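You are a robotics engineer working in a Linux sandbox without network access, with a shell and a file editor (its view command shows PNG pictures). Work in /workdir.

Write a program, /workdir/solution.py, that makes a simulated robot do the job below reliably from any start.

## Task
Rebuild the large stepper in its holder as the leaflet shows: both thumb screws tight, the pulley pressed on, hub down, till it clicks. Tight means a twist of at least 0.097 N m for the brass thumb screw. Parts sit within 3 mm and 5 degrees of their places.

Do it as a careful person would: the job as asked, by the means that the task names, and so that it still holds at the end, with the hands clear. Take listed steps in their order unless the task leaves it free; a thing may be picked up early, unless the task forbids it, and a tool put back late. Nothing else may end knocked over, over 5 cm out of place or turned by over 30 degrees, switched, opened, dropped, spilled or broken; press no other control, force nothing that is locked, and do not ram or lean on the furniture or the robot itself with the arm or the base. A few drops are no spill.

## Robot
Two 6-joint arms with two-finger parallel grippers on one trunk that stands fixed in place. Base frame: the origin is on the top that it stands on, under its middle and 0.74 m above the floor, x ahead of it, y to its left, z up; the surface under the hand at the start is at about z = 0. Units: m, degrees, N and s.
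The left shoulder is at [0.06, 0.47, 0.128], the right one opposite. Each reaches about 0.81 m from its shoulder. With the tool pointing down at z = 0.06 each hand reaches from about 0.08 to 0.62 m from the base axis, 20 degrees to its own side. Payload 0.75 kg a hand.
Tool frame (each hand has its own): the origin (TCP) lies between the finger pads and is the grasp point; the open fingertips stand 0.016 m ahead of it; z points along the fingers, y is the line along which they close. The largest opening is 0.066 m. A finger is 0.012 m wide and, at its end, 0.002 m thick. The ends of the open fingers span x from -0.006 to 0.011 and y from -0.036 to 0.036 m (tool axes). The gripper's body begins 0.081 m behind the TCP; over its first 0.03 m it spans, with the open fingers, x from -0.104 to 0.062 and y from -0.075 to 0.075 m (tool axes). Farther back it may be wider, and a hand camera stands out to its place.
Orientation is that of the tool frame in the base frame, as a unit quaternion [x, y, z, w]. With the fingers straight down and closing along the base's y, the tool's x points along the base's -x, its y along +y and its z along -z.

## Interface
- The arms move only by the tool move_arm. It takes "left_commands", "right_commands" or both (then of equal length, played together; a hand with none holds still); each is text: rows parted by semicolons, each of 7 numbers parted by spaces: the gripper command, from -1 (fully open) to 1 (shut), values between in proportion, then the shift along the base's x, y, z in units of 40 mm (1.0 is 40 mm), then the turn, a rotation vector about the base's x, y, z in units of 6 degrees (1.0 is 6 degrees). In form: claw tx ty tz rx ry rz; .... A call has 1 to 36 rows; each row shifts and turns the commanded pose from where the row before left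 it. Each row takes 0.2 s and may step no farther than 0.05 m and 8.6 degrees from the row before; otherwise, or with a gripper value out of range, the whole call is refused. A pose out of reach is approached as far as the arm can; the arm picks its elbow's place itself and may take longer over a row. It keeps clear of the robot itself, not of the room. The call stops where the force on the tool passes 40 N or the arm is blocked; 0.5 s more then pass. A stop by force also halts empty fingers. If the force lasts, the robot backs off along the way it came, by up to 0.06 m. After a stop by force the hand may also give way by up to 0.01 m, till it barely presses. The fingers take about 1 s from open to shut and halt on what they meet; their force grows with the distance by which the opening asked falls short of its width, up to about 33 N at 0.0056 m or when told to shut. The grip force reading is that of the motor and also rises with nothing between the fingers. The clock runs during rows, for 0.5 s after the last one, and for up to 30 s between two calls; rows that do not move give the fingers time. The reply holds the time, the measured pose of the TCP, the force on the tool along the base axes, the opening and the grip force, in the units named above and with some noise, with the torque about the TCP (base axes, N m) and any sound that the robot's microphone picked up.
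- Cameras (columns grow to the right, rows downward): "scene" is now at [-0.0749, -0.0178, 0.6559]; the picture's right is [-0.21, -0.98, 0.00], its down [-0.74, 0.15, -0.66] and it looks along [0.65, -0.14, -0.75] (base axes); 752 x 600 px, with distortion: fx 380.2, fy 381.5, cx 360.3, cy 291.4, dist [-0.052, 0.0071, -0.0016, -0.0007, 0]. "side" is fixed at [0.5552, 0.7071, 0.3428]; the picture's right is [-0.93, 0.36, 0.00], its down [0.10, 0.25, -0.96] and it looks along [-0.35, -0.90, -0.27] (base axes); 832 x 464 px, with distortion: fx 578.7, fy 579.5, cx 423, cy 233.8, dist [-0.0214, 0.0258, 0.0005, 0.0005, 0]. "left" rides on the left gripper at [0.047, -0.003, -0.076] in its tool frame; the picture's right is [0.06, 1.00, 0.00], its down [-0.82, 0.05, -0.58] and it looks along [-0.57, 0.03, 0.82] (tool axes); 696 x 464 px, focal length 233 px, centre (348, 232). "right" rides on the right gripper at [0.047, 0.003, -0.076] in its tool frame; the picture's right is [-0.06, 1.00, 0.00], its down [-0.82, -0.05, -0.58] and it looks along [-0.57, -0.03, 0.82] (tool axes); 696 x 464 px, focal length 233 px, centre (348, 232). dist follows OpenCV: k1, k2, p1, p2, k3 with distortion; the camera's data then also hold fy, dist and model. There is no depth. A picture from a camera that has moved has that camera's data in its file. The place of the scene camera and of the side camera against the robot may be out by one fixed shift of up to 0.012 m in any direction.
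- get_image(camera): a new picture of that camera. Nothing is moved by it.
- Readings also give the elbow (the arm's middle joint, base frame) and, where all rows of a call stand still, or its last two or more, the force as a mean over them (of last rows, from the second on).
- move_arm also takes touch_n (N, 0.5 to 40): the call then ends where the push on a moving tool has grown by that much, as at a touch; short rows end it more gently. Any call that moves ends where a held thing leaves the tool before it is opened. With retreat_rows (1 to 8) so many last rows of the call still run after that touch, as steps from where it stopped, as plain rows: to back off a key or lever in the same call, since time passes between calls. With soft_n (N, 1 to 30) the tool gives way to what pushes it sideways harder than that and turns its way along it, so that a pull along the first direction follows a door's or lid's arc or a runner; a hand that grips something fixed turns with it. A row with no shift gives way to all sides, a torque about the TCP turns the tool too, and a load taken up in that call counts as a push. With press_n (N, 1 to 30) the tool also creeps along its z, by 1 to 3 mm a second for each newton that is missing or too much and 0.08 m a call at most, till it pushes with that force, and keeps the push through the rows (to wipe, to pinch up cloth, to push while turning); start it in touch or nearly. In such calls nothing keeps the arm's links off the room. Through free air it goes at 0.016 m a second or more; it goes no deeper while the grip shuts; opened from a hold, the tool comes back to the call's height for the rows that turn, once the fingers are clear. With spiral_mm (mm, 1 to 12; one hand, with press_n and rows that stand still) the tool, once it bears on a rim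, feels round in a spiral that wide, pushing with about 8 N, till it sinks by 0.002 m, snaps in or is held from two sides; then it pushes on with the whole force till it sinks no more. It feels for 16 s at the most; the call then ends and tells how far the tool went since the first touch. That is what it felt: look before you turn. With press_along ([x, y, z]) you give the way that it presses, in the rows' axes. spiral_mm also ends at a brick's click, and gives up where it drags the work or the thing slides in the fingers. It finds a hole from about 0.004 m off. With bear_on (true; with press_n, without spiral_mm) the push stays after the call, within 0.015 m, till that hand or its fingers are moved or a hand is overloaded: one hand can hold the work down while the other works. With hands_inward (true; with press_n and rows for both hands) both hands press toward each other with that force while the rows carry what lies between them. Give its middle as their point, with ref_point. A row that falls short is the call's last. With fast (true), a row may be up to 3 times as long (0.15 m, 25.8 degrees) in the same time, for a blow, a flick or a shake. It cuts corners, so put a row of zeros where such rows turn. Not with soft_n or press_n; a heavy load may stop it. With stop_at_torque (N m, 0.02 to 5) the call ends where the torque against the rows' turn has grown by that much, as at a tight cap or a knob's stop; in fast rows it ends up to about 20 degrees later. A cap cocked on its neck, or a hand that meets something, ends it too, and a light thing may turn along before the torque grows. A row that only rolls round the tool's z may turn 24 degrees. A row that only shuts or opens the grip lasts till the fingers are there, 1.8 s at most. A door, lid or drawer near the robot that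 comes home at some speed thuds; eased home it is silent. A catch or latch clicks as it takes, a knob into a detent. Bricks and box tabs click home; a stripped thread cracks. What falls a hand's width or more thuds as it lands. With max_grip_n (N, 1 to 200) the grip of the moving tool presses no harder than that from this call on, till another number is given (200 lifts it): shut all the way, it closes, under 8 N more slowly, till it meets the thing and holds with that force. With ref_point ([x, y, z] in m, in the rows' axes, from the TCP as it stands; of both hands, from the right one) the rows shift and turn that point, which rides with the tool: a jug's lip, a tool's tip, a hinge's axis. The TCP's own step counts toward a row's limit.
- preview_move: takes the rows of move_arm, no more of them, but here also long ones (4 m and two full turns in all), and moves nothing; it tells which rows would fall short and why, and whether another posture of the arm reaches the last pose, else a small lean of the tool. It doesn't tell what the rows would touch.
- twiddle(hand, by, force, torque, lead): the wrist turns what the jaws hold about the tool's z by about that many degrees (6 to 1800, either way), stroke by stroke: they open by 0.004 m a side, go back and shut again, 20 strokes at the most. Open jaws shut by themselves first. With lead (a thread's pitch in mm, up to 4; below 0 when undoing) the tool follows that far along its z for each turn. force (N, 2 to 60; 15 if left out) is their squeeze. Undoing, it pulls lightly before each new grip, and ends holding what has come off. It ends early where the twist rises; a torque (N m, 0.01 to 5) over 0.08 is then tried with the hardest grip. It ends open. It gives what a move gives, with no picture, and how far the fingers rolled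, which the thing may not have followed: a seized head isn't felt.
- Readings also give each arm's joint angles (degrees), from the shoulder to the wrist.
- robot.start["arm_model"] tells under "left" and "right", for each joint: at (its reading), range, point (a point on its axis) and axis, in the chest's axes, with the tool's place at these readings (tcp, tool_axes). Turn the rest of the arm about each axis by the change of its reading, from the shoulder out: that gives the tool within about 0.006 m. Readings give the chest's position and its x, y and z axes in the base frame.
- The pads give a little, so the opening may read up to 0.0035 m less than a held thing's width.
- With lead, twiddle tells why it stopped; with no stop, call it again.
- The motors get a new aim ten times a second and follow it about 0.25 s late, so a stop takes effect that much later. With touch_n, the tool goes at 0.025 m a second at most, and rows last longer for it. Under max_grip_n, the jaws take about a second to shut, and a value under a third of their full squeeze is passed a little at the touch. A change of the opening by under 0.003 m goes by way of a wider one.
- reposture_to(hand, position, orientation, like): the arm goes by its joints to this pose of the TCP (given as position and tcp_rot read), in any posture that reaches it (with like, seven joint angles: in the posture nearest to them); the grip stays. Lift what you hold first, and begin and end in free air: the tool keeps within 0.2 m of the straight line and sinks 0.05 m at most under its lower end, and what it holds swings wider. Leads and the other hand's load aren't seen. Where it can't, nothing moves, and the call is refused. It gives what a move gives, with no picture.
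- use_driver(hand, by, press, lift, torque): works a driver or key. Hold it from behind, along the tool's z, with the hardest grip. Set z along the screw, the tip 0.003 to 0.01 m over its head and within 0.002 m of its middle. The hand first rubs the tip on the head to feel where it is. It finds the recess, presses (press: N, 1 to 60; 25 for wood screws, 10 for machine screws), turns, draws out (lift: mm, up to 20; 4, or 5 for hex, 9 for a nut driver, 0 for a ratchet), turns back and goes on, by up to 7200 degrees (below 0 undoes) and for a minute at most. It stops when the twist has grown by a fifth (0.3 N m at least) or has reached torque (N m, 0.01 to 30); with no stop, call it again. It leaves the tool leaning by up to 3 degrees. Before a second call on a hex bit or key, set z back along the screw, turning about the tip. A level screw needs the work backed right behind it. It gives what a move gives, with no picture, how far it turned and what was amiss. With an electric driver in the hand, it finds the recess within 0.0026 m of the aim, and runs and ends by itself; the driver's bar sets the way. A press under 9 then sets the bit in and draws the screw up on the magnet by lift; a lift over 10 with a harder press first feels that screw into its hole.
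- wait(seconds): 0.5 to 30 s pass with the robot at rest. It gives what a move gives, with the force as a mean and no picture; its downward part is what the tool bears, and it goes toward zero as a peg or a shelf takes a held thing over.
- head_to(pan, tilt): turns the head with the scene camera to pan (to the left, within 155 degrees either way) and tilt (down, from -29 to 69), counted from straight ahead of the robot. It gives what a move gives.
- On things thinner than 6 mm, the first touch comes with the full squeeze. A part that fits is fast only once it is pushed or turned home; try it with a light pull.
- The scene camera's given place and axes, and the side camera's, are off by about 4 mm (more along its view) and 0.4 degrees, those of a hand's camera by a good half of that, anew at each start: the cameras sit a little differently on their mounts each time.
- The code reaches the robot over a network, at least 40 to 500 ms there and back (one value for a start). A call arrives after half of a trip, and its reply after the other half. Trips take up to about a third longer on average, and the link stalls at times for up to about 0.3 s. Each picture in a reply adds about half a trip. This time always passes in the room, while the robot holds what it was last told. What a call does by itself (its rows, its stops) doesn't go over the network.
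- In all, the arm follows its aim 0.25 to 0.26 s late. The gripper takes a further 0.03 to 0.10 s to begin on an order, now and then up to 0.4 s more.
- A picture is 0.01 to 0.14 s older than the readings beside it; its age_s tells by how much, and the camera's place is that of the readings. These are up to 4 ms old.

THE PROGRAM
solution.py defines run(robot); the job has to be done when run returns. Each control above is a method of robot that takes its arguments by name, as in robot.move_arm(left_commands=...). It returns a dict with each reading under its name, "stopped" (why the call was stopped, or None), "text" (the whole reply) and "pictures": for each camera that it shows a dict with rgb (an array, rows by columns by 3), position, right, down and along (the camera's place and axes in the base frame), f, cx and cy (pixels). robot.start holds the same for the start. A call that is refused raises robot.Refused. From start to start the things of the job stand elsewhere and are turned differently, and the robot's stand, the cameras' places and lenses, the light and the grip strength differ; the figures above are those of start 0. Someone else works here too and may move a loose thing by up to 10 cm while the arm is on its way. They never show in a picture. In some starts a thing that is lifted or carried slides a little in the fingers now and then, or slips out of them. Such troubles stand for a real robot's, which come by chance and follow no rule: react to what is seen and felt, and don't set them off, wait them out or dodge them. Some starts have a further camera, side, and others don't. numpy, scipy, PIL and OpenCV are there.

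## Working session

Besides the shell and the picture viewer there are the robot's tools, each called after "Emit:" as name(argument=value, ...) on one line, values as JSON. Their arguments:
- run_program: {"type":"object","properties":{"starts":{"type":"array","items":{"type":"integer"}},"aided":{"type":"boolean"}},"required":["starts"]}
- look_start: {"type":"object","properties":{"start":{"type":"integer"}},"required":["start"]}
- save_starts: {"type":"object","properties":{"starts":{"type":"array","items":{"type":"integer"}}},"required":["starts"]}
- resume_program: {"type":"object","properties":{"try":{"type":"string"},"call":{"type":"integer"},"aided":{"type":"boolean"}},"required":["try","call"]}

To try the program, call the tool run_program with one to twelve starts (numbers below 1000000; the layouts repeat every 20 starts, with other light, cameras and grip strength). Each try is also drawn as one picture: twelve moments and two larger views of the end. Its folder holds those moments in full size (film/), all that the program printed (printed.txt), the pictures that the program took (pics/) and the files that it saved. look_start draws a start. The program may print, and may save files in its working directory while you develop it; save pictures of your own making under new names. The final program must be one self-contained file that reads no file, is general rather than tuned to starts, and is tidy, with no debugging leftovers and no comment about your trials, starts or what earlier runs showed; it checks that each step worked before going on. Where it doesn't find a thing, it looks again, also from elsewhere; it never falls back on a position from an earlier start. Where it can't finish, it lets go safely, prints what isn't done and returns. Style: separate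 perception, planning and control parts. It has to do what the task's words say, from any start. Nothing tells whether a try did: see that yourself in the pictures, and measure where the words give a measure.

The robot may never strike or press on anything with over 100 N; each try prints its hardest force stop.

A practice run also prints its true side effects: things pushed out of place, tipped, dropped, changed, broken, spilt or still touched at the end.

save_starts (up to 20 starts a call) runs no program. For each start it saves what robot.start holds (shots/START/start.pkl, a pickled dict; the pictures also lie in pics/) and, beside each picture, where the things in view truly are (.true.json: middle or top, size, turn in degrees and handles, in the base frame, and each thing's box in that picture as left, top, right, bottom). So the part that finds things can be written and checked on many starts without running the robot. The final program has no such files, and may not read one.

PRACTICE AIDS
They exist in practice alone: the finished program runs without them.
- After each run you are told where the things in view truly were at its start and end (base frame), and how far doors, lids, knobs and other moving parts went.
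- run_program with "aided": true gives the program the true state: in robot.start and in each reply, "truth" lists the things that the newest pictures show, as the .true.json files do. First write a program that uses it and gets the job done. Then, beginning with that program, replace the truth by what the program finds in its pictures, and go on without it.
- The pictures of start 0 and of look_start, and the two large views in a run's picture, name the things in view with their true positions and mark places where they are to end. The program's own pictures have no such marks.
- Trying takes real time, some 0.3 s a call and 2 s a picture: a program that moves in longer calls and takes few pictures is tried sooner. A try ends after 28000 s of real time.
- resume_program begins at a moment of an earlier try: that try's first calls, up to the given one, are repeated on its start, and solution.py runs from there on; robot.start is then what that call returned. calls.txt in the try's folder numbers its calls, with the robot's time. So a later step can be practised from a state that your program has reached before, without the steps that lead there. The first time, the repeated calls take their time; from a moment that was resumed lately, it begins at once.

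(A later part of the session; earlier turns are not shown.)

Emit:
run_program(starts=[14,1,8,2,4,6], aided=true)

```text
start 14: the program ran to its end; ended at 223 s after 184 calls; force stops 0; side effects: none; picture: runs/010_start14/film.png
truly, at the start (base frame, m): motor holder middle [0.34, 0.045, 0.009], turned -94.0 degrees; rear end cap middle [0.225, 0.244, 0.018], turned -113.0 degrees; wound stator middle [0.376, 0.176, 0.029], turned -173.0 degrees; toothed rotor middle [0.369, -0.063, 0.052], turned -51.0 degrees; front end cap middle [0.141, 0.011, 0.01], turned -3.0 degrees; brass thumb screw middle [0.366, -0.18, 0.049], turned -85.0 degrees; brass thumb screw middle [0.306, -0.185, 0.049], turned -85.0 degrees; blue belt pulley middle [0.271, -0.219, 0.018], turned 132.0 degrees; large stepper parts board middle [0.318, 0.24, 0.005], turned -95.0 degrees; large stepper leaflet middle [0.577, 0.057, 0.133], turned -88.0 degrees; large stepper parts board middle [0.297, -0.134, 0.022], turned -85.0 degrees
truly, at the end (base frame, m): motor holder middle [0.34, 0.045, 0.009], turned -94.0 degrees; rear end cap middle [0.335, 0.032, 0.04], turned -94.0 degrees; wound stator middle [0.333, 0.01, 0.058], turned 167.0 degrees; toothed rotor middle [0.33, -0.002, 0.067], turned -37.0 degrees; front end cap middle [0.328, -0.011, 0.075], turned 166.0 degrees; brass thumb screw middle [0.305, -0.013, 0.054], turned 131.0 degrees; brass thumb screw middle [0.306, -0.185, 0.049], turned -85.0 degrees; blue belt pulley middle [0.271, -0.22, 0.018], turned 132.0 degrees; large stepper parts board middle [0.297, -0.134, 0.022], turned -85.0 degrees; large stepper parts board middle [0.318, 0.24, 0.005], turned -95.0 degrees; large stepper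 leaflet middle [0.577, 0.057, 0.133], turned -88.0 degrees; orange t-shirt middle [0.303, 0.592, 0.048], its own corners (two of the hem, then the upper outer ends) [[0.397, 0.601, 0.008], [0.293, 0.573, 0.006], [0.384, 0.721, 0.016], [0.372, 0.533, 0.005]], the middle of its top edge [0.193, 0.625, 0.009], 12% lying open; white laundry basket middle [0.405, 0.615, 0.043], turned -90.0 degrees; green t-shirt middle [0.511, 0.621, 0.05], its own corners (two of the hem, then the upper outer ends) [[0.413, 0.664, 0.006], [0.445, 0.645, 0.005], [0.414, 0.581, 0.034], [0.415, 0.596, 0.008]], the middle of its top edge [0.57, 0.6, 0.082], 13% lying open
Not done: the thumb screw isn't where it should be
END steps 4 calls 185 robot 223 s real 447 s cpu 32 s

start 1: the program ran to its end; ended at 76 s after 49 calls; force stops 0; side effects: none; picture: runs/010_start1/film.png
truly, at the start (base frame, m): motor holder middle [0.312, 0.061, 0.009], turned 86.0 degrees; rear end cap middle [0.437, 0.262, 0.018], turned -108.0 degrees; wound stator middle [0.444, 0.177, 0.029], turned 173.0 degrees; toothed rotor middle [0.487, 0.031, 0.043], turned -172.0 degrees; front end cap middle [0.255, -0.222, 0.019], turned -155.0 degrees; brass thumb screw middle [0.4, -0.211, 0.049], turned -97.0 degrees; brass thumb screw middle [0.34, -0.204, 0.049], turned -97.0 degrees; blue belt pulley middle [0.418, 0.088, 0.009], turned -172.0 degrees; large stepper parts board middle [0.341, -0.152, 0.022], turned -97.0 degrees; large stepper parts board middle [0.37, 0.246, 0.005], turned -99.0 degrees; large stepper leaflet middle [0.63, 0.05, 0.133], turned -90.0 degrees
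truly, at the end (base frame, m): motor holder middle [0.312, 0.061, 0.009], turned 86.0 degrees; rear end cap middle [0.315, 0.06, 0.021], turned 86.0 degrees; wound stator middle [0.312, 0.061, 0.063], turned 86.0 degrees; toothed rotor middle [0.487, 0.031, 0.043], turned -172.0 degrees; front end cap middle [0.255, -0.222, 0.019], turned -155.0 degrees; brass thumb screw middle [0.4, -0.211, 0.049], turned -97.0 degrees; brass thumb screw middle [0.34, -0.204, 0.049], turned -97.0 degrees; blue belt pulley middle [0.418, 0.088, 0.009], turned -172.0 degrees; large stepper parts board middle [0.37, 0.246, 0.005], turned -99.0 degrees; large stepper parts board middle [0.341, -0.152, 0.022], turned -97.0 degrees; large stepper leaflet middle [0.63, 0.05, 0.133], turned -90.0 degrees
Not done: the stator has left the fingers
END steps 1 calls 50 robot 75 s real 134 s cpu 7 s

start 8: the program ran to its end; ended at 141 s after 93 calls; force stops 0; side effects: none; picture: runs/010_start8/film.png
truly, at the start (base frame, m): motor holder middle [0.392, 0.042, 0.009], turned -86.0 degrees; rear end cap middle [0.228, 0.01, 0.009], turned -179.0 degrees; wound stator middle [0.422, 0.256, 0.029], turned -114.0 degrees; toothed rotor middle [0.324, -0.257, 0.043], turned 86.0 degrees; front end cap middle [0.473, -0.285, 0.01], turned 56.0 degrees; brass thumb screw middle [0.42, -0.182, 0.049], turned -90.0 degrees; brass thumb screw middle [0.36, -0.182, 0.049], turned -90.0 degrees; blue belt pulley middle [0.449, -0.099, 0.018], turned -133.0 degrees; large stepper parts board middle [0.355, -0.13, 0.022], turned -90.0 degrees; large stepper parts board middle [0.34, 0.225, 0.005], turned -82.0 degrees; large stepper leaflet middle [0.619, 0.091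, 0.133], turned -94.0 degrees
truly, at the end (base frame, m): motor holder middle [0.392, 0.042, 0.009], turned -86.0 degrees; rear end cap middle [0.389, 0.042, 0.021], turned -86.0 degrees; wound stator middle [0.392, 0.042, 0.048], turned -86.0 degrees; toothed rotor middle [0.392, 0.042, 0.064], turned 153.0 degrees; front end cap middle [0.388, -0.296, 0.01], turned 54.0 degrees; brass thumb screw middle [0.42, -0.182, 0.049], turned -90.0 degrees; brass thumb screw middle [0.36, -0.182, 0.049], turned -90.0 degrees; blue belt pulley middle [0.449, -0.099, 0.018], turned -133.0 degrees; large stepper parts board middle [0.355, -0.13, 0.022], turned -90.0 degrees; large stepper parts board middle [0.34, 0.225, 0.005], turned -82.0 degrees; orange t-shirt middle [0.353, 0.592, 0.048], its own corners (two of the hem, then the upper outer ends) [[0.447, 0.601, 0.008], [0.343, 0.573, 0.006], [0.434, 0.721, 0.016], [0.422, 0.533, 0.005]], the middle of its top edge [0.243, 0.625, 0.009], 12% lying open; large stepper leaflet middle [0.619, 0.091, 0.133], turned -94.0 degrees; white laundry basket middle [0.455, 0.615, 0.043], turned -90.0 degrees; green t-shirt middle [0.561, 0.621, 0.05], its own corners (two of the hem, then the upper outer ends) [[0.463, 0.664, 0.006], [0.495, 0.645, 0.005], [0.464, 0.581, 0.034], [0.465, 0.596, 0.008]], the middle of its top edge [0.62, 0.6, 0.082], 13% lying open
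Not done: the front end cap isn't where it was seen
END steps 3 calls 94 robot 141 s real 234 s cpu 17 s

start 2: the program ran to its end; ended at 106 s after 73 calls; force stops 0; side effects: none; picture: runs/010_start2/film.png
truly, at the start (base frame, m): motor holder middle [0.278, 0.045, 0.009], turned 160.0 degrees; rear end cap middle [0.476, 0.255, 0.015], turned 92.0 degrees; wound stator middle [0.196, 0.273, 0.02], turned -12.0 degrees; toothed rotor middle [0.259, -0.166, 0.052], turned 153.0 degrees; front end cap middle [0.263, -0.081, 0.019], turned -80.0 degrees; brass thumb screw middle [0.42, -0.182, 0.049], turned -90.0 degrees; brass thumb screw middle [0.36, -0.182, 0.049], turned -90.0 degrees; blue belt pulley middle [0.36, -0.116, 0.018], turned 53.0 degrees; large stepper parts board middle [0.355, 0.23, 0.005], turned -90.0 degrees; large stepper parts board middle [0.355, -0.13, 0.022], turned -90.0 degrees; large stepper leaflet middle [0.591, -0.03, 0.133], turned -95.0 degrees; orange t-shirt middle [0.353, 0.592, 0.048], its own corners (two of the hem, then the upper outer ends) [[0.447, 0.601, 0.008], [0.343, 0.573, 0.006], [0.434, 0.721, 0.016], [0.422, 0.533, 0.005]], the middle of its top edge [0.243, 0.625, 0.009], 12% lying open
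truly, at the end (base frame, m): motor holder middle [0.278, 0.045, 0.009], turned 160.0 degrees; rear end cap middle [0.279, 0.048, 0.021], turned 160.0 degrees; wound stator middle [0.278, 0.045, 0.048], turned -20.0 degrees; toothed rotor middle [0.257, -0.167, 0.052], turned 151.0 degrees; front end cap middle [0.263, -0.081, 0.019], turned -81.0 degrees; brass thumb screw middle [0.42, -0.182, 0.049], turned -90.0 degrees; brass thumb screw middle [0.36, -0.182, 0.049], turned -90.0 degrees; blue belt pulley middle [0.36, -0.116, 0.018], turned 53.0 degrees; large stepper parts board middle [0.355, -0.13, 0.022], turned -90.0 degrees; large stepper parts board middle [0.355, 0.23, 0.005], turned -90.0 degrees; large stepper leaflet middle [0.591, -0.03, 0.133], turned -95.0 degrees; orange t-shirt middle [0.353, 0.592, 0.048], its own corners (two of the hem, then the upper outer ends) [[0.447, 0.601, 0.008], [0.343, 0.573, 0.006], [0.434, 0.721, 0.016], [0.422, 0.533, 0.005]], the middle of its top edge [0.243, 0.625, 0.009], 12% lying open; white laundry basket middle [0.455, 0.615, 0.043], turned -90.0 degrees; green t-shirt middle [0.561, 0.621, 0.05], its own corners (two of the hem, then the upper outer ends) [[0.463, 0.664, 0.006], [0.495, 0.645, 0.005], [0.464, 0.581, 0.034], [0.465, 0.596, 0.008]], the middle of its top edge [0.62, 0.6, 0.082], 13% lying open
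Not done: the rotor has left the fingers
END steps 2 calls 74 robot 106 s real 192 s cpu 14 s

start 4: the program ran to its end; ended at 95 s after 70 calls; force stops 0; side effects: none; picture: runs/010_start4/film.png
truly, at the start (base frame, m): motor holder middle [0.377, 0.051, 0.009], turned -95.0 degrees; rear end cap middle [0.267, 0.093, 0.009], turned -175.0 degrees; wound stator middle [0.436, 0.324, 0.028], turned -47.0 degrees; toothed rotor middle [0.306, 0.242, 0.052], turned -176.0 degrees; front end cap middle [0.305, -0.093, 0.019], turned -67.0 degrees; brass thumb screw middle [0.444, -0.202, 0.049], turned -101.0 degrees; brass thumb screw middle [0.385, -0.191, 0.049], turned -101.0 degrees; blue belt pulley middle [0.24, -0.019, 0.009], turned -149.0 degrees; large stepper parts board middle [0.39, -0.139, 0.022], turned -101.0 degrees; large stepper parts board middle [0.353, 0.239, 0.005], turned -94.0 degrees; large stepper leaflet middle [0.625, 0.025, 0.133], turned -90.0 degrees
truly, at the end (base frame, m): motor holder middle [0.377, 0.051, 0.009], turned -95.0 degrees; rear end cap middle [0.374, 0.051, 0.021], turned -95.0 degrees; wound stator middle [0.377, 0.051, 0.048], turned -95.0 degrees; toothed rotor middle [0.376, 0.051, 0.116], turned 176.0 degrees; front end cap middle [0.305, -0.093, 0.019], turned -67.0 degrees; brass thumb screw middle [0.444, -0.202, 0.049], turned -101.0 degrees; brass thumb screw middle [0.385, -0.191, 0.049], turned -101.0 degrees; blue belt pulley middle [0.24, -0.019, 0.009], turned -149.0 degrees; large stepper parts board middle [0.39, -0.139, 0.022], turned -101.0 degrees; large stepper parts board middle [0.353, 0.239, 0.005], turned -94.0 degrees; large stepper leaflet middle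 [0.625, 0.025, 0.133], turned -90.0 degrees
Not done: the rotor isn't where it should be
END steps 2 calls 71 robot 95 s real 181 s cpu 14 s

start 6: the program ran to its end; ended at 252 s after 155 calls; force stops 0; side effects: none; picture: runs/010_start6/film.png
truly, at the start (base frame, m): motor holder middle [0.419, -0.038, 0.009], turned -4.0 degrees; rear end cap middle [0.267, 0.201, 0.018], turned -117.0 degrees; wound stator middle [0.435, 0.147, 0.029], turned 107.0 degrees; toothed rotor middle [0.223, -0.025, 0.043], turned -42.0 degrees; front end cap middle [0.154, -0.244, 0.01], turned 123.0 degrees; brass thumb screw middle [0.425, -0.306, 0.049], turned -91.0 degrees; brass thumb screw middle [0.365, -0.305, 0.049], turned -91.0 degrees; blue belt pulley middle [0.231, -0.288, 0.009], turned -71.0 degrees; large stepper parts board middle [0.338, 0.144, 0.005], turned -90.0 degrees; large stepper parts board middle [0.361, -0.253, 0.022], turned -91.0 degrees; large stepper leaflet middle [0.612, -0.103, 0.133], turned -89.0 degrees; orange t-shirt middle [0.353, 0.493, 0.048], its own corners (two of the hem, then the upper outer ends) [[0.447, 0.501, 0.008], [0.342, 0.473, 0.006], [0.433, 0.622, 0.016], [0.422, 0.433, 0.005]], the middle of its top edge [0.242, 0.525, 0.009], 12% lying open
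truly, at the end (base frame, m): motor holder middle [0.42, -0.038, 0.009], turned -4.0 degrees; rear end cap middle [0.417, -0.042, 0.027], turned -4.0 degrees; wound stator middle [0.412, -0.04, 0.054], turned -5.0 degrees; toothed rotor middle [0.408, -0.041, 0.069], turned -46.0 degrees; front end cap middle [0.405, -0.042, 0.083], turned 174.0 degrees; brass thumb screw middle [0.377, -0.068, 0.105], turned 147.0 degrees; brass thumb screw middle [0.365, -0.305, 0.049], turned -91.0 degrees; blue belt pulley middle [0.231, -0.288, 0.009], turned -71.0 degrees; large stepper parts board middle [0.36, -0.253, 0.022], turned -91.0 degrees; large stepper leaflet middle [0.612, -0.103, 0.133], turned -89.0 degrees; large stepper parts board middle [0.338, 0.144, 0.005], turned -90.0 degrees; orange t-shirt middle [0.353, 0.493, 0.048], its own corners (two of the hem, then the upper outer ends) [[0.447, 0.501, 0.008], [0.342, 0.473, 0.006], [0.433, 0.622, 0.016], [0.422, 0.433, 0.005]], the middle of its top edge [0.242, 0.525, 0.009], 12% lying open; white laundry basket middle [0.455, 0.515, 0.043], turned -90.0 degrees; green t-shirt middle [0.561, 0.521, 0.05], its own corners (two of the hem, then the upper outer ends) [[0.463, 0.564, 0.006], [0.495, 0.546, 0.005], [0.464, 0.481, 0.034], [0.465, 0.496, 0.008]], the middle of its top edge [0.62, 0.5, 0.082], 13% lying open
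Not done: the thumb screw isn't where it should be
END steps 4 calls 156 robot 252 s real 470 s cpu 36 s
```

```bash
cd /workdir && grep -v "^\[.*\]  move\|holder  " runs/010_start14/trace.txt | cut -c1-190 | tail -n 190
```

```text
[ 83   91]    l rear end cap  sup 0.88 vis  11 sur 1.3 BAD d[ 0.6 -0.   0.1 -0.  -0.   0.1] seat[-0.  -0.3  0.1  0.  -0.  -0.1]
[ 83   91] LOWER stator to [-0.  -0.  -3.5] got [-0.2  0.3  0.6 -0.1 -0.   0. ]
[ 83   91] == let_go ['stator']
[ 86   95]   miss l step 8 free 1 rad 0.3 tan 0.1 z -2.6 turn 0.18
[ 87   95]    l stator        sup 0.83 vis 164 sur 0.6 ok  d[ 0.   0.6 -0.   0.2 -0.  -0.2] seat[-0.5 -0.1  0.3 -0.5 -0.1 -0.1]
[ 87   95] SETTLE stator [-0.2  0.   0.4 -0.4 -0.1 -0. ]
[ 87   95] == install ['rotor']
[ 87   95] PLAN rotor right tilt 20 cost 0.37 yaw 225 [53. 21. 91.  1. 48. -2.]
[ 88  100]   miss l step 40 free 1 rad -1.1 tan -0.3 z 1.9 turn 0.65
[ 89  104]   miss r step 40 free 1 rad -0.8 tan 1.7 z 0.5 turn 0.25
[ 90  104]    r stator        sup 0.93 vis 154 sur 0.6 ok  d[ 0.8  1.8 -1.9  0.3  0.4  1.5] seat[-0.8 -1.8 -1.9 -0.3 -0.4  1.5]
[ 90  104]    r rear end cap  sup 0.88 vis  72 sur 0.3 ok  d[-0.  -0.1  0.1 -0.1 -0.  -0.1] seat[-0.7 -0.3  0.1 -0.1  0.  -0.3]
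[ 91  107]   miss r step 40 free 1 rad 0.2 tan -0.4 z -0.3 turn 0.10
[ 92  107]    r stator        sup 0.89 vis 156 sur 0.7 ok  d[ 0.3  0.3  0.7 -0.2 -0.  -0.2] seat[-0.3 -0.3  0.7  0.2  0.  -0.1]
[ 92  107]    r rear end cap  sup 0.82 vis  20 sur 0.3 ok  d[-0.   0.1  0.   0.  -0.  -0.1] seat[-0.5 -0.1  0.1  0.  -0.  -0.2]
[ 93  110]   miss r step 40 free 1 rad -2.2 tan 1.3 z 0.9 turn 0.40
[ 94  110]    r stator        sup 0.88 vis 174 sur 0.9 ok  d[-0.5 -0.4  0.5 -0.2  0.2 -0.2] seat[ 0.5  0.4  0.6  0.2 -0.2 -0.1]
[ 94  110]    r rear end cap  sup 0.85 vis  53 sur 0.8 ok  d[-0.   0.2  0.  -0.   0.  -0.1] seat[-0.3  0.   0.1 -0.   0.  -0.3]
[ 94  110] == inspect ['rotor']
[ 95  113]   miss r step 40 free 1 rad -1.2 tan -1.0 z -3.2 turn 0.55
[ 96  113]    r rotor         sup 0.77 vis  81 sur 0.4 ok  d[-0.7  0.3 -0.6  0.9  0.3  0. ]
[ 96  113] PLAN rotor right tilt 20 cost 0.36 yaw 225 [53. 21. 92.  1. 47. -3.]
[ 96  113] == pick ['rotor']
[ 97  115]   miss r step 40 free 1 rad 0.3 tan 0.4 z 0.4 turn 0.32
[ 98  115]    r rotor         sup 0.77 vis 104 sur 0.7 ok  d[-0.   0.4  0.7  0.2 -0.1  0. ]
[ 99  117]   miss r step 8 free 1 rad 0.5 tan 0.1 z 0.4 turn 0.17
[100  117]    r rotor         sup 0.80 vis 115 sur 0.4 ok  d[ 0.2  0.1 -0.1 -0.  -0.1  0. ]
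[101  119]   miss r step 8 free 1 rad -0.2 tan -0.2 z 0.9 turn 0.18
[102  119]    r rotor         sup 0.75 vis 131 sur 0.7 ok  d[ 0.2  0.4  0.   0.  -0.1  0. ]
[104  122]   miss r step 8 free 1 rad -1.7 tan -0.3 z -1.8 turn 0.20
[105  122]    r rotor         sup 0.76 vis 111 sur 0.3 ok  d[ 0.4 -0.1 -0.2 -0.   0.2  0. ]
[105  122] == set_in ['rotor']
[106  125]   miss r step 40 free 1 rad -0.8 tan 0.4 z 2.2 turn 0.44
[107  125]    r rotor         sup 0.77 vis 110 sur 0.3 ok  d[-0.1 -0.3  0.2 -0.1  0.2  0. ] seat[-0.1  1.1 67.6  0.  -0.3 -0. ]
[107  125]    r stator        sup 0.79 vis 131 sur 0.7 ok  d[-0.   0.1 -0.6  0.1  0.2  0.1] seat[ 0.  -0.2 -0.5 -0.  -0.2  0.1]
[107  125]    r rear end cap  sup 0.88 vis  55 sur 0.5 ok  d[ 0.1  0.   0.  -0.  -0.1 -0.1] seat[-0.  -0.1  0.1 -0.  -0.1 -0.4]
[108  128]   miss r step 8 free 1 rad -0.3 tan -0.8 z -1.0 turn 0.27
[109  128]    r rotor         sup 0.76 vis 111 sur 0.3 ok  d[-0.   0.1 -0.   0.1  0.   0. ] seat[-0.4 -0.1 50.3 -0.  -0.1 -0. ]
[109  128]    r stator        sup 0.81 vis 136 sur 1.3 ok  d[-0.5  0.1  0.6 -0.1 -0.  -0. ] seat[ 0.4 -0.1  0.6  0.1 -0.   0.1]
[109  128]    r rear end cap  sup 0.86 vis  56 sur 0.4 ok  d[ 0.  -0.   0.  -0.  -0.1 -0. ] seat[-0.1 -0.1  0.  -0.  -0.1 -0.4]
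[110  129]   miss r step 3 free 0 rad -0.3 tan -0.8 z 0.0 turn 0.27
[111  129]    r rotor         sup 0.75 vis 102 sur 0.5 ok  d[ 0.  -0.4 -0.1 -0.5 -0.   0. ] seat[-1.1  0.4 40.9  0.4  0.5  0. ]
[111  129]    r stator        sup 0.80 vis 135 sur 0.8 ok  d[-0.2  0.2  0.  -0.1  0.1 -0. ] seat[ 0.2 -0.3  0.1  0.1 -0.1  0.1]
[111  129]    r rear end cap  sup 0.89 vis  57 sur 0.3 ok  d[-0.   0.   0.  -0.  -0.  -0.1] seat[-0.1 -0.1  0.1 -0.  -0.  -0.5]
[111  129] LOWER rotor to [ 0.1 -0.  41. ] got [-1.   0.2 41.1  0.3  0.5  0. ]
[112  131]   miss r step 3 free 0 rad -0.2 tan -1.2 z -1.2 turn 0.56
[113  131]    r rotor         sup 0.72 vis 105 sur 0.5 ok  d[-0.1  0.1 -0.2 -0.2 -0.   0. ] seat[-1.  -0.5 33.4  0.3  0.5 -0. ]
[113  131]    r stator        sup 0.81 vis 136 sur 1.2 ok  d[-0.1 -0.1  0.4 -0.1  0.1  0. ] seat[ 0.1  0.1  0.5  0.2 -0.2  0.1]
[113  131]    r rear end cap  sup 0.87 vis  56 sur 0.4 ok  d[-0.   0.1  0.  -0.   0.  -0. ] seat[-0.  -0.   0.1  0.  -0.  -0.5]
[113  131] LOWER rotor to [ 0.   0.1 34.6] got [-1.  -0.4 33.2  0.4  0.4  0. ]
[114  133]   miss r step 3 free 0 rad 0.2 tan 0.1 z 0.7 turn 0.12
[115  133]    r rotor         sup 0.75 vis  91 sur 0.6 ok  d[ 0.2 -0.3 -0.2 -0.5 -0.2  0. ] seat[-0.1  0.7 25.3  0.6  0.5 -0. ]
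[115  133]    r stator        sup 0.83 vis 142 sur 0.8 ok  d[-0.  -0.   0.2 -0.2  0.  -0.1] seat[ 0.1 -0.   0.2  0.2 -0.1  0.1]
[115  133]    r rear end cap  sup 0.86 vis  55 sur 0.4 ok  d[-0.   0.1  0.  -0.   0.  -0. ] seat[ 0.   0.   0.1  0.  -0.  -0.5]
[115  133] LOWER rotor to [-0.   0.  24.6] got [-0.1  0.7 25.3  0.6  0.5 -0. ]
[116  135]   miss r step 3 free 0 rad 0.1 tan 0.0 z 0.8 turn 0.39
[117  135]    r rotor         sup 0.73 vis  82 sur 0.4 ok  d[0.1 0.2 0.1 0.3 0.  0. ] seat[ 0.3  0.4 12.3  0.3 -0.1  0. ]
[117  135]    r stator        sup 0.85 vis 148 sur 0.7 ok  d[ 0.1 -0.1  0.2 -0.1  0.1  0. ] seat[-0.1  0.1  0.3  0.2 -0.1  0.1]
[117  135]    r rear end cap  sup 0.85 vis  52 sur 0.5 ok  d[-0.1  0.   0.  -0.   0.   0. ] seat[-0.1  0.   0.1  0.  -0.  -0.5]
[117  135] LOWER rotor to [-0.   0.1 11. ] got [ 0.1  0.6 12.2  0.4 -0.1 -0. ]
[118  137]   miss r step 3 free 0 rad -0.1 tan -0.5 z -0.0 turn 0.34
[119  137]    r rotor         sup 0.75 vis  62 sur 1.0 ok  d[-0.2  0.7  0.3  1.   0.2 -0. ] seat[ 0.1  0.   1.6 -0.1 -0.7  0. ]
[119  137]    r stator        sup 0.84 vis 140 sur 1.0 ok  d[-0.4  0.2 -0.1 -0.  -0.  -0.1] seat[ 0.4 -0.3 -0.   0.1 -0.   0.1]
[119  137]    r rear end cap  sup 0.80 vis  46 sur 0.6 ok  d[-0.1  0.   0.  -0.   0.   0. ] seat[-0.   0.   0.1  0.  -0.  -0.5]
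[119  137] LOWER rotor to [ 0.1 -0.   1. ] got [ 0.4 -0.2  1.7 -0.1 -0.7 -0. ]
[120  139]   miss r step 3 free 0 rad 0.6 tan -0.4 z 4.5 turn 0.57
[121  139]    r rotor         sup 0.74 vis  63 sur 0.8 ok  d[-0.   0.   0.4  0.4  0.  -0. ] seat[ 0.8 -0.5  0.4 -0.3 -0.8 -0. ]
[121  139]    r stator        sup 0.82 vis 140 sur 1.0 ok  d[-0.1 -0.   0.2 -0.1  0.1  0.1] seat[ 0.2 -0.1  0.3  0.1 -0.2  0.2]
[121  139]    r rear end cap  sup 0.81 vis  48 sur 0.8 ok  d[-0.1  0.1  0.  -0.   0.  -0.1] seat[ 0.   0.1  0.2  0.  -0.  -0.6]
[121  139] LOWER rotor to [ 0.   0.1 -5. ] got [ 0.9 -0.4  0.2 -0.3 -0.9  0. ]
[121  139] == let_go ['rotor']
[124  144]   miss r step 8 free 1 rad 0.8 tan -0.3 z 0.1 turn 0.32
[125  144]    r rotor         sup 0.81 vis  73 sur 1.0 ok  d[-0.5 -0.3  1.   0.2 -0.1 -0. ] seat[-0.2  0.   0.8 -0.4 -0.7 -0. ]
[125  144]    r stator        sup 0.84 vis 159 sur 0.7 ok  d[-0.  -0.2 -0.  -0.2  0.  -0.1] seat[ 0.1  0.1  0.1  0.3 -0.1  0.1]
[125  144]    r rear end cap  sup 0.90 vis  46 sur 0.4 ok  d[-0.1 -0.1  0.  -0.  -0.   0.1] seat[ 0.1 -0.   0.1  0.  -0.  -0.5]
[125  144] SETTLE rotor [-0.3 -0.2  0.4 -0.4 -0.7 -0. ]
[125  144] == install ['front end cap']
[125  144] PLAN front end cap left tilt 0 cost 0.29 yaw 0 [-80.  29.  88.  -1.  62.  14.]
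[126  148]   miss r step 40 free 1 rad -1.8 tan -1.3 z 2.8 turn 0.37
[126  148] == inspect ['front end cap']
[127  151]   miss l step 40 free 1 rad -0.6 tan 1.8 z -1.6 turn 0.39
[128  151]    l front end cap sup 0.86 vis 145 sur 0.2 ok  d[ 0.5  0.2  0.1 -0.2 -0.6  0.7]
[128  151] PLAN front end cap left tilt 0 cost 0.29 yaw 0 [-80.  29.  88.  -1.  61.  13.]
[128  151] == pick ['front end cap']
[129  154]   miss l step 40 free 1 rad 0.1 tan 0.1 z -0.1 turn 0.23
[130  154]    l front end cap sup 0.85 vis 168 sur 1.0 ok  d[ 0.4 -0.3 -0.2  0.1 -0.4  0.1]
[131  156]   miss l step 8 free 1 rad -1.0 tan 0.4 z -0.8 turn 0.48
[132  156]    l front end cap sup 0.88 vis 174 sur 1.0 ok  d[-0.   0.2 -0.2 -0.1 -0.2  0.1]
[133  158]   miss l step 8 free 1 rad -0.5 tan 0.3 z -0.2 turn 0.31
[134  158]    l front end cap sup 0.82 vis 179 sur 0.7 ok  d[-0.  -0.1  0.3 -0.1  0.   0. ]
[136  162]   miss l step 8 free 1 rad -0.9 tan 0.1 z -2.8 turn 0.40
[137  162]    l front end cap sup 0.82 vis 181 sur 0.2 ok  d[ 0.   0.1 -0.   0.1  0.3  0.1]
[137  162] == set_in ['front end cap']
[138  166]   miss l step 40 free 1 rad -0.6 tan -1.4 z -0.3 turn 0.42
[139  166]    l front end cap sup 0.79 vis 181 sur 0.3 ok  d[ 0.  -0.1 -0.1  0.3  0.3  0.1] seat[-0.4  1.1 58.1  0.3 -0.   0.3]
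[139  166]    l stator        sup 0.87 vis  62 sur 1.2 ok  d[ 0.8  0.2 -0.9  0.2 -0.1  0.2] seat[-0.7 -0.3 -0.8 -0.   0.   0.3]
[139  166]    l rear end cap  sup 0.88 vis  25 sur 0.5 ok  d[ 0.1  0.1  0.   0.  -0.1  0. ] seat[ 0.3  0.2  0.2  0.1 -0.1 -0.5]
[140  168]   miss l step 8 free 1 rad 1.1 tan -0.4 z 2.1 turn 0.30
[141  168]    l front end cap sup 0.78 vis 181 sur 0.2 ok  d[ 0.   0.  -0.  -0.  -0.1  0. ] seat[-1.3 -0.1 46.4 -0.   0.2  0.2]
[141  168]    l stator        sup 0.83 vis  62 sur 1.1 ok  d[ 0.1  0.4 -0.3  0.2  0.   0.1] seat[-0.1 -0.5 -0.2 -0.1 -0.1  0.2]
[141  168]    l rear end cap  sup 0.87 vis  26 sur 0.8 ok  d[ 0.2  0.1  0.1 -0.  -0.1  0.1] seat[ 0.4  0.   0.2  0.  -0.1 -0.4]
[142  170]   miss l step 8 free 1 rad 0.6 tan -0.2 z 0.9 turn 0.22
[143  170]    l front end cap sup 0.79 vis 181 sur 0.2 ok  d[-0. -0. -0. -0.  0. -0.] seat[-0.9  0.  45.3 -0.1  0.2  0.1]
[143  170]    l stator        sup 0.85 vis  58 sur 0.7 ok  d[ 0.1  0.1 -0.2  0.1  0.   0. ] seat[-0.  -0.2 -0.1 -0.  -0.1  0.1]
[143  170]    l rear end cap  sup 0.88 vis  26 sur 0.5 ok  d[ 0.1  0.1  0.  -0.  -0.   0. ] seat[ 0.2 -0.   0.1  0.  -0.1 -0.4]
[144  172]   miss l step 3 free 0 rad 0.3 tan -0.3 z 0.7 turn 0.25
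[145  172]    l front end cap sup 0.79 vis 181 sur 0.1 ok  d[ 0. -0.  0.  0. -0.  0.] seat[-0.7  0.1 35.4 -0.   0.1  0.1]
[145  172]    l stator        sup 0.79 vis  52 sur 0.9 ok  d[ 0.2  0.1 -0.2  0.2  0.   0. ] seat[-0.1 -0.2 -0.1 -0.1 -0.1  0.1]
[145  172]    l rear end cap  sup 0.89 vis  28 sur 0.5 ok  d[ 0.1  0.1  0.  -0.  -0.   0.1] seat[ 0.2 -0.   0.2  0.  -0.1 -0.3]
[145  172] LOWER front end cap to [-0.1 -0.  34.5] got [-0.7  0.2 35.4 -0.1  0.2  0.1]
[146  174]   miss l step 3 free 0 rad 0.1 tan -0.3 z 0.5 turn 0.31
[147  174]    l front end cap sup 0.80 vis 179 sur 0.3 ok  d[ 0.  -0.1  0.  -0.  -0.1  0. ] seat[-0.4  0.2 16.9 -0.1  0.   0.1]
[147  174]    l rotor         sup 0.66 vis  12 sur 0.7 BAD d[-0.3  0.1  0.1 -0.  -0.2  0. ] seat[ 0.2  0.1  0.1 -0.2 -0.2  0. ]
[147  174]    l stator        sup 0.82 vis  29 sur 0.9 ok  d[-0.   0.1  0.   0.3  0.   0. ] seat[ 0.1 -0.2  0.1 -0.2 -0.1  0. ]
[147  174]    l rear end cap  sup 0.90 vis  35 sur 0.4 ok  d[-0.1  0.1  0.1 -0.   0.   0. ] seat[-0.  -0.1  0.2  0.  -0.  -0.3]
[147  174] LOWER front end cap to [-0.1 -0.1 16. ] got [-0.5  0.2 15.8 -0.2 -0.1  0. ]
[148  176]   miss l step 3 free 0 rad -0.5 tan -0.2 z 0.7 turn 0.24
[149  176]    l front end cap sup 0.77 vis 177 sur 0.2 ok  d[ 0.  -0.  -0.  -0.2 -0.1 -0.1] seat[ 0.   0.5  6.5 -0.3 -0.2 -0. ]
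[149  176]    l rotor         sup 0.61 vis  20 sur 1.6 ok  d[-0.4 -0.2 -0.3  0.1 -0.4 -0. ] seat[ 0.1  0.4 -0.3 -0.4 -0.1 -0. ]
[149  176]    l stator        sup 0.64 vis  30 sur 1.4 ok  d[ 0.  -0.2 -0.   0.1  0.   0.6] seat[ 0.   0.   0.   0.  -0.1  0.7]
[149  176]    l rear end cap  sup 0.88 vis  36 sur 0.8 ok  d[-0.   0.2  0.   0.   0.   0. ] seat[-0.2 -0.2  0.1  0.  -0.1 -0.2]
[149  176] LOWER front end cap to [-0.1 -0.2  6. ] got [-0.2  0.3  6.6 -0.2 -0.3 -0.5]
[150  179]   miss l step 3 free 0 rad -0.0 tan 0.3 z 3.0 turn 0.21
[151  179]    l front end cap sup 0.78 vis 156 sur 0.3 ok  d[-0.   0.1  0.   0.4  0.1 -0. ] seat[-0.1 -0.2 -0.2 -0.  -0.1  0.1]
[151  179]    l rotor         sup 0.66 vis  36 sur 0.7 ok  d[ 0.   0.2 -0.2 -0.1 -0.1 -0. ] seat[ 0.  -0.1 -0.2 -0.4 -0.1 -0. ]
[151  179]    l stator        sup 0.80 vis  31 sur 0.3 ok  d[ 0.   0.  -0.   0.  -0.  -0.1] seat[ 0.  -0.2  0.   0.  -0.1  0.3]
[151  179]    l rear end cap  sup 0.91 vis  37 sur 0.5 ok  d[-0.1  0.1 -0.  -0.   0.  -0.1] seat[-0.4 -0.3  0.1  0.  -0.  -0.3]
[151  179] LOWER front end cap to [-0.1 -0.  -3.5] got [-0.3 -0.1 -0.4 -0.  -0.1  0.2]
[151  179] == let_go ['front end cap']
[154  183]   miss l step 8 free 1 rad -0.4 tan -0.1 z -2.4 turn 0.26
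[155  183]    l front end cap sup 0.84 vis 150 sur 0.5 ok  d[ 0.   0.2  0.2  0.3 -0.3 -0.1] seat[-0.2  0.  -0.4  0.3 -0.3  0.2]
[155  183]    l rotor         sup 0.65 vis  29 sur 0.6 ok  d[ 0.1  0.4 -0.1  0.1 -0.1  0. ] seat[ 0.1 -0.3 -0.1 -0.6 -0.2  0. ]
[155  183]    l stator        sup 0.71 vis  11 sur 0.9 BAD d[-0.   0.4  0.1  0.1  0.  -0.1] seat[ 0.1 -0.5  0.1 -0.  -0.1  0.2]
[155  183]    l rear end cap  sup 0.85 vis  31 sur 0.7 ok  d[ 0.1 -0.3  0.  -0.  -0.   0. ] seat[-0.3 -0.7  0.1 -0.  -0.1 -0.2]
[155  183] SETTLE front end cap [-0.3 -0.1 -0.6  0.2 -0.3  0.2]
[155  183] == install ['thumb screw']
[155  183] PLAN thumb screw right tilt 30 cost 1.41 yaw 270 [ 51.   3. 119. -25.  35.  47.]
[156  188]   miss l step 40 free 1 rad -1.3 tan 1.0 z 3.1 turn 0.32
[156  188] == inspect ['thumb screw']
[157  190]   miss r step 40 free 1 rad -2.6 tan -0.5 z -6.0 turn 0.73
[158  190]    r thumb screw   sup 0.86 vis  29 sur 1.0 ok  d[-0.7  0.6 -4.1  0.3 -0.   0. ]
[158  190] PLAN thumb screw right tilt 30 cost 1.40 yaw 270 [ 51.   3. 119. -26.  34.  48.]
[158  190] == pick ['thumb screw']
[159  194]   miss r step 40 free 1 rad -0.2 tan 0.3 z -1.0 turn 0.41
[160  194]    r thumb screw   sup 0.68 vis  69 sur 1.5 ok  d[ 0.3  1.5  2.2  0.1 -0.2 -0. ]
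[161  196]   miss r step 8 free 1 rad -0.3 tan 0.5 z -0.7 turn 0.42
[162  196]    r thumb screw   sup 0.65 vis  75 sur 1.0 ok  d[ 0.2 -0.3  0.6 -0.1 -0.1  0. ]
[163  197]   miss r step 8 free 1 rad -0.3 tan -0.1 z 0.2 turn 0.22
[164  197]    r thumb screw   sup 0.65 vis  82 sur 0.7 ok  d[-0.1 -0.2  0.4 -0.   0.1  0. ]
[166  201]   miss r step 8 free 1 rad -0.3 tan 0.7 z 2.7 turn 0.33
[167  201]    r thumb screw   sup 0.78 vis  72 sur 0.5 ok  d[ 0.7 -0.  -0.4 -0.4  0.   0. ]
[167  201] == set_in ['thumb screw']
[168  206]   miss r step 40 free 1 rad -0.4 tan 1.3 z 9.6 turn 0.63
[169  206]    r thumb screw   sup 0.82 vis  72 sur 0.4 ok  d[ 0.1 -0.6  0.2  0.1  0.1  0. ] seat[ 0.2  1.3 93.2 -0.2 -0.4 -0. ]
[169  206]    r front end cap sup 0.93 vis  62 sur 0.7 ok  d[-0.7 -0.7  0.  -0.1  0.  -0.1] seat[-0.8 -0.7 -0.  -0.1  0.   0.1]
[169  206]    r rotor         sup 0.87 vis  14 sur 0.9 ok  d[ 0.  -0.   0.  -0.1  0.2  0. ] seat[-0.1 -0.  -0.  -0.3 -0.3 -0. ]
[170  208]   miss r step 8 free 1 rad 0.6 tan 0.1 z -7.4 turn 0.61
[171  208]    r thumb screw   sup 0.78 vis  72 sur 0.5 ok  d[ 0.1 -0.3  0.2  0.   0.   0. ] seat[-0.3  0.5 62.3  0.2  0.5 -0. ]
[171  208]    r front end cap sup 0.83 vis  78 sur 0.5 ok  d[-0.2  0.   0.1 -0.  -0.1 -0.1] seat[-0.3  0.   0.  -0.  -0.1  0.1]
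[171  208]    r rotor         sup 0.88 vis  29 sur 0.6 ok  d[ 0.   0.1  0.  -0.   0.1  0. ] seat[-0.1 -0.1 -0.  -0.4 -0.2 -0. ]
[172  210]   miss r step 8 free 1 rad -0.4 tan -0.8 z -6.6 turn 0.98
[173  210]    r thumb screw   sup 0.77 vis  75 sur 0.6 ok  d[ 0.1 -0.2  0.1 -0.  -0.   0. ] seat[-2.1  0.8 63.2  0.3  1.  -0. ]
[173  210]    r front end cap sup 0.88 vis  75 sur 1.4 ok  d[-0.4  0.4 -0.1 -0.1 -0.   2.7] seat[-0.5  0.4 -0.1 -0.1 -0.1  2.9]
[173  210]    r rotor         sup 0.87 vis  28 sur 0.6 ok  d[ 0.1  0.   0.  -0.   0.1  0. ] seat[-0.1 -0.1 -0.  -0.3 -0.2  0. ]
[174  211]   miss r step 8 free 1 rad 0.5 tan -0.3 z -0.9 turn 0.45
[175  211]    r thumb screw   sup 0.81 vis  75 sur 0.4 ok  d[0.1 0.  0.  0.  0.  0. ] seat[ 0.2  0.3 68.4  0.4 -0.   0. ]
[175  211]    r front end cap sup 0.87 vis  79 sur 1.0 ok  d[-0.  -0.1  0.1 -0.  -0.1 -0.4] seat[-0.2  0.1  0.1 -0.  -0.1  2.4]
[175  211]    r rotor         sup 0.87 vis  29 sur 0.8 ok  d[ 0.2  0.1  0.  -0.1  0.1  0. ] seat[-0.1 -0.2 -0.  -0.3 -0.2  0. ]
[176  214]   miss r step 3 free 0 rad 0.2 tan -0.7 z 0.0 turn 0.17
[177  214]    r thumb screw   sup 0.81 vis  72 sur 0.4 ok  d[ 0.2 -0.5  0.1 -0.2 -0.1  0. ] seat[-0.9 -0.1 59.5  0.2  0.3  0. ]
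[177  214]    r front end cap sup 0.84 vis  78 sur 0.6 ok  d[-0.1  0.2  0.1 -0.1 -0.1  0.3] seat[-0.3  0.4  0.  -0.1 -0.1  2.9]
[177  214]    r rotor         sup 0.84 vis  31 sur 0.4 ok  d[ 0.   0.  -0.  -0.   0.1 -0. ] seat[-0.  -0.  -0.1 -0.3 -0.2  0. ]
[177  214] LOWER thumb screw to [ 0.1 -0.2 59. ] got [-0.7 -0.4 59.5  0.2  0.4 -0. ]
[178  215]   miss r step 3 free 0 rad 0.2 tan -0.6 z -8.1 turn 0.67
[179  215]    r thumb screw   sup 0.81 vis  62 sur 0.4 ok  d[ 0.1 -0.6  0.2 -0.2 -0.   0. ] seat[-0.2 -1.2 45.6  0.3  0.8 -0. ]
[179  215]    r front end cap sup 0.88 vis  86 sur 0.6 ok  d[ 0.  -0.3  0.2 -0.  -0.  -0.2] seat[-0.1 -0.   0.1 -0.  -0.1  2.6]
[179  215]    r rotor         sup 0.85 vis  32 sur 0.5 ok  d[ 0.  -0.  -0.   0.1  0.  -0. ] seat[-0.1 -0.  -0.  -0.4 -0.3 -0. ]
[179  215] LOWER thumb screw to [ 1.  -1.2 53. ] got [-0.2 -0.8 45.4  0.3  0.8 -0. ]
[180  217]   miss r step 3 free 0 rad -0.8 tan -0.4 z -8.9 turn 0.65
[181  217]    r thumb screw   sup 0.79 vis  53 sur 0.4 ok  d[0.  0.  0.1 0.2 0.1 0. ] seat[-0.7 -0.3 34.8  0.4  0.5  0. ]
[181  217]    r front end cap sup 0.85 vis  94 sur 1.2 ok  d[-0.6  0.1  0.2 -0.1  0.1  0. ] seat[-0.8  0.3  0.2 -0.1  0.   2.6]
[181  217]    r rotor         sup 0.87 vis  35 sur 0.2 ok  d[-0.1  0.  -0.   0.   0.1  0. ] seat[ 0.   0.  -0.  -0.4 -0.2  0. ]
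[181  217] LOWER thumb screw to [ 1.2 -1.2 43. ] got [-0.1 -0.3 34.6  0.4  0.4  0. ]
[183  223]   miss r step 3 free 0 rad -14.1 tan 38.1 z -13.6 turn 70.84
[184  223]    r thumb screw   sup 0.44 vis  88 sur 1.3 BAD d[ 0.5 -0.5 -0.5 -0.4 -0.5 -0.1]
[184  223]    r front end cap sup 0.32 vis  33 sur 2.5 BAD d[-3.1 -2.7 -1.7  0.1  0.2 -0.7] seat[-3.1 -2.6 -1.7  0.   0.2  1.8]
[184  223]    r stator        sup 0.71 vis  20 sur 1.3 ok  d[-1.7 -0.  -0.2 -0.1 -0.2  0.4] seat[ 1.8 -0.1 -0.2  0.2  0.2  0.7]
[184  223] TROUBLE the thumb screw isn't where it should be
[184  223] left offsets [-0.1   0.08 -0.37  1.47  1.57 -1.5 ] slack [-0.1   0.05  0.01 -0.11 -0.3  -0.25  0.23  0.7   0.44  0.1   0.11  0.29  0.    2.12  1.46  1.85  1.69  0.  ]
[184  223] right offsets [ 0.28 -0.38  0.44 -0.94  0.18  1.97] slack [-0.07  0.68  0.25 -0.01 -0.13  0.12  0.21  0.67  0.41  0.08  0.08  0.28  0.    2.03  1.42  1.74  1.94  0.  ]
```

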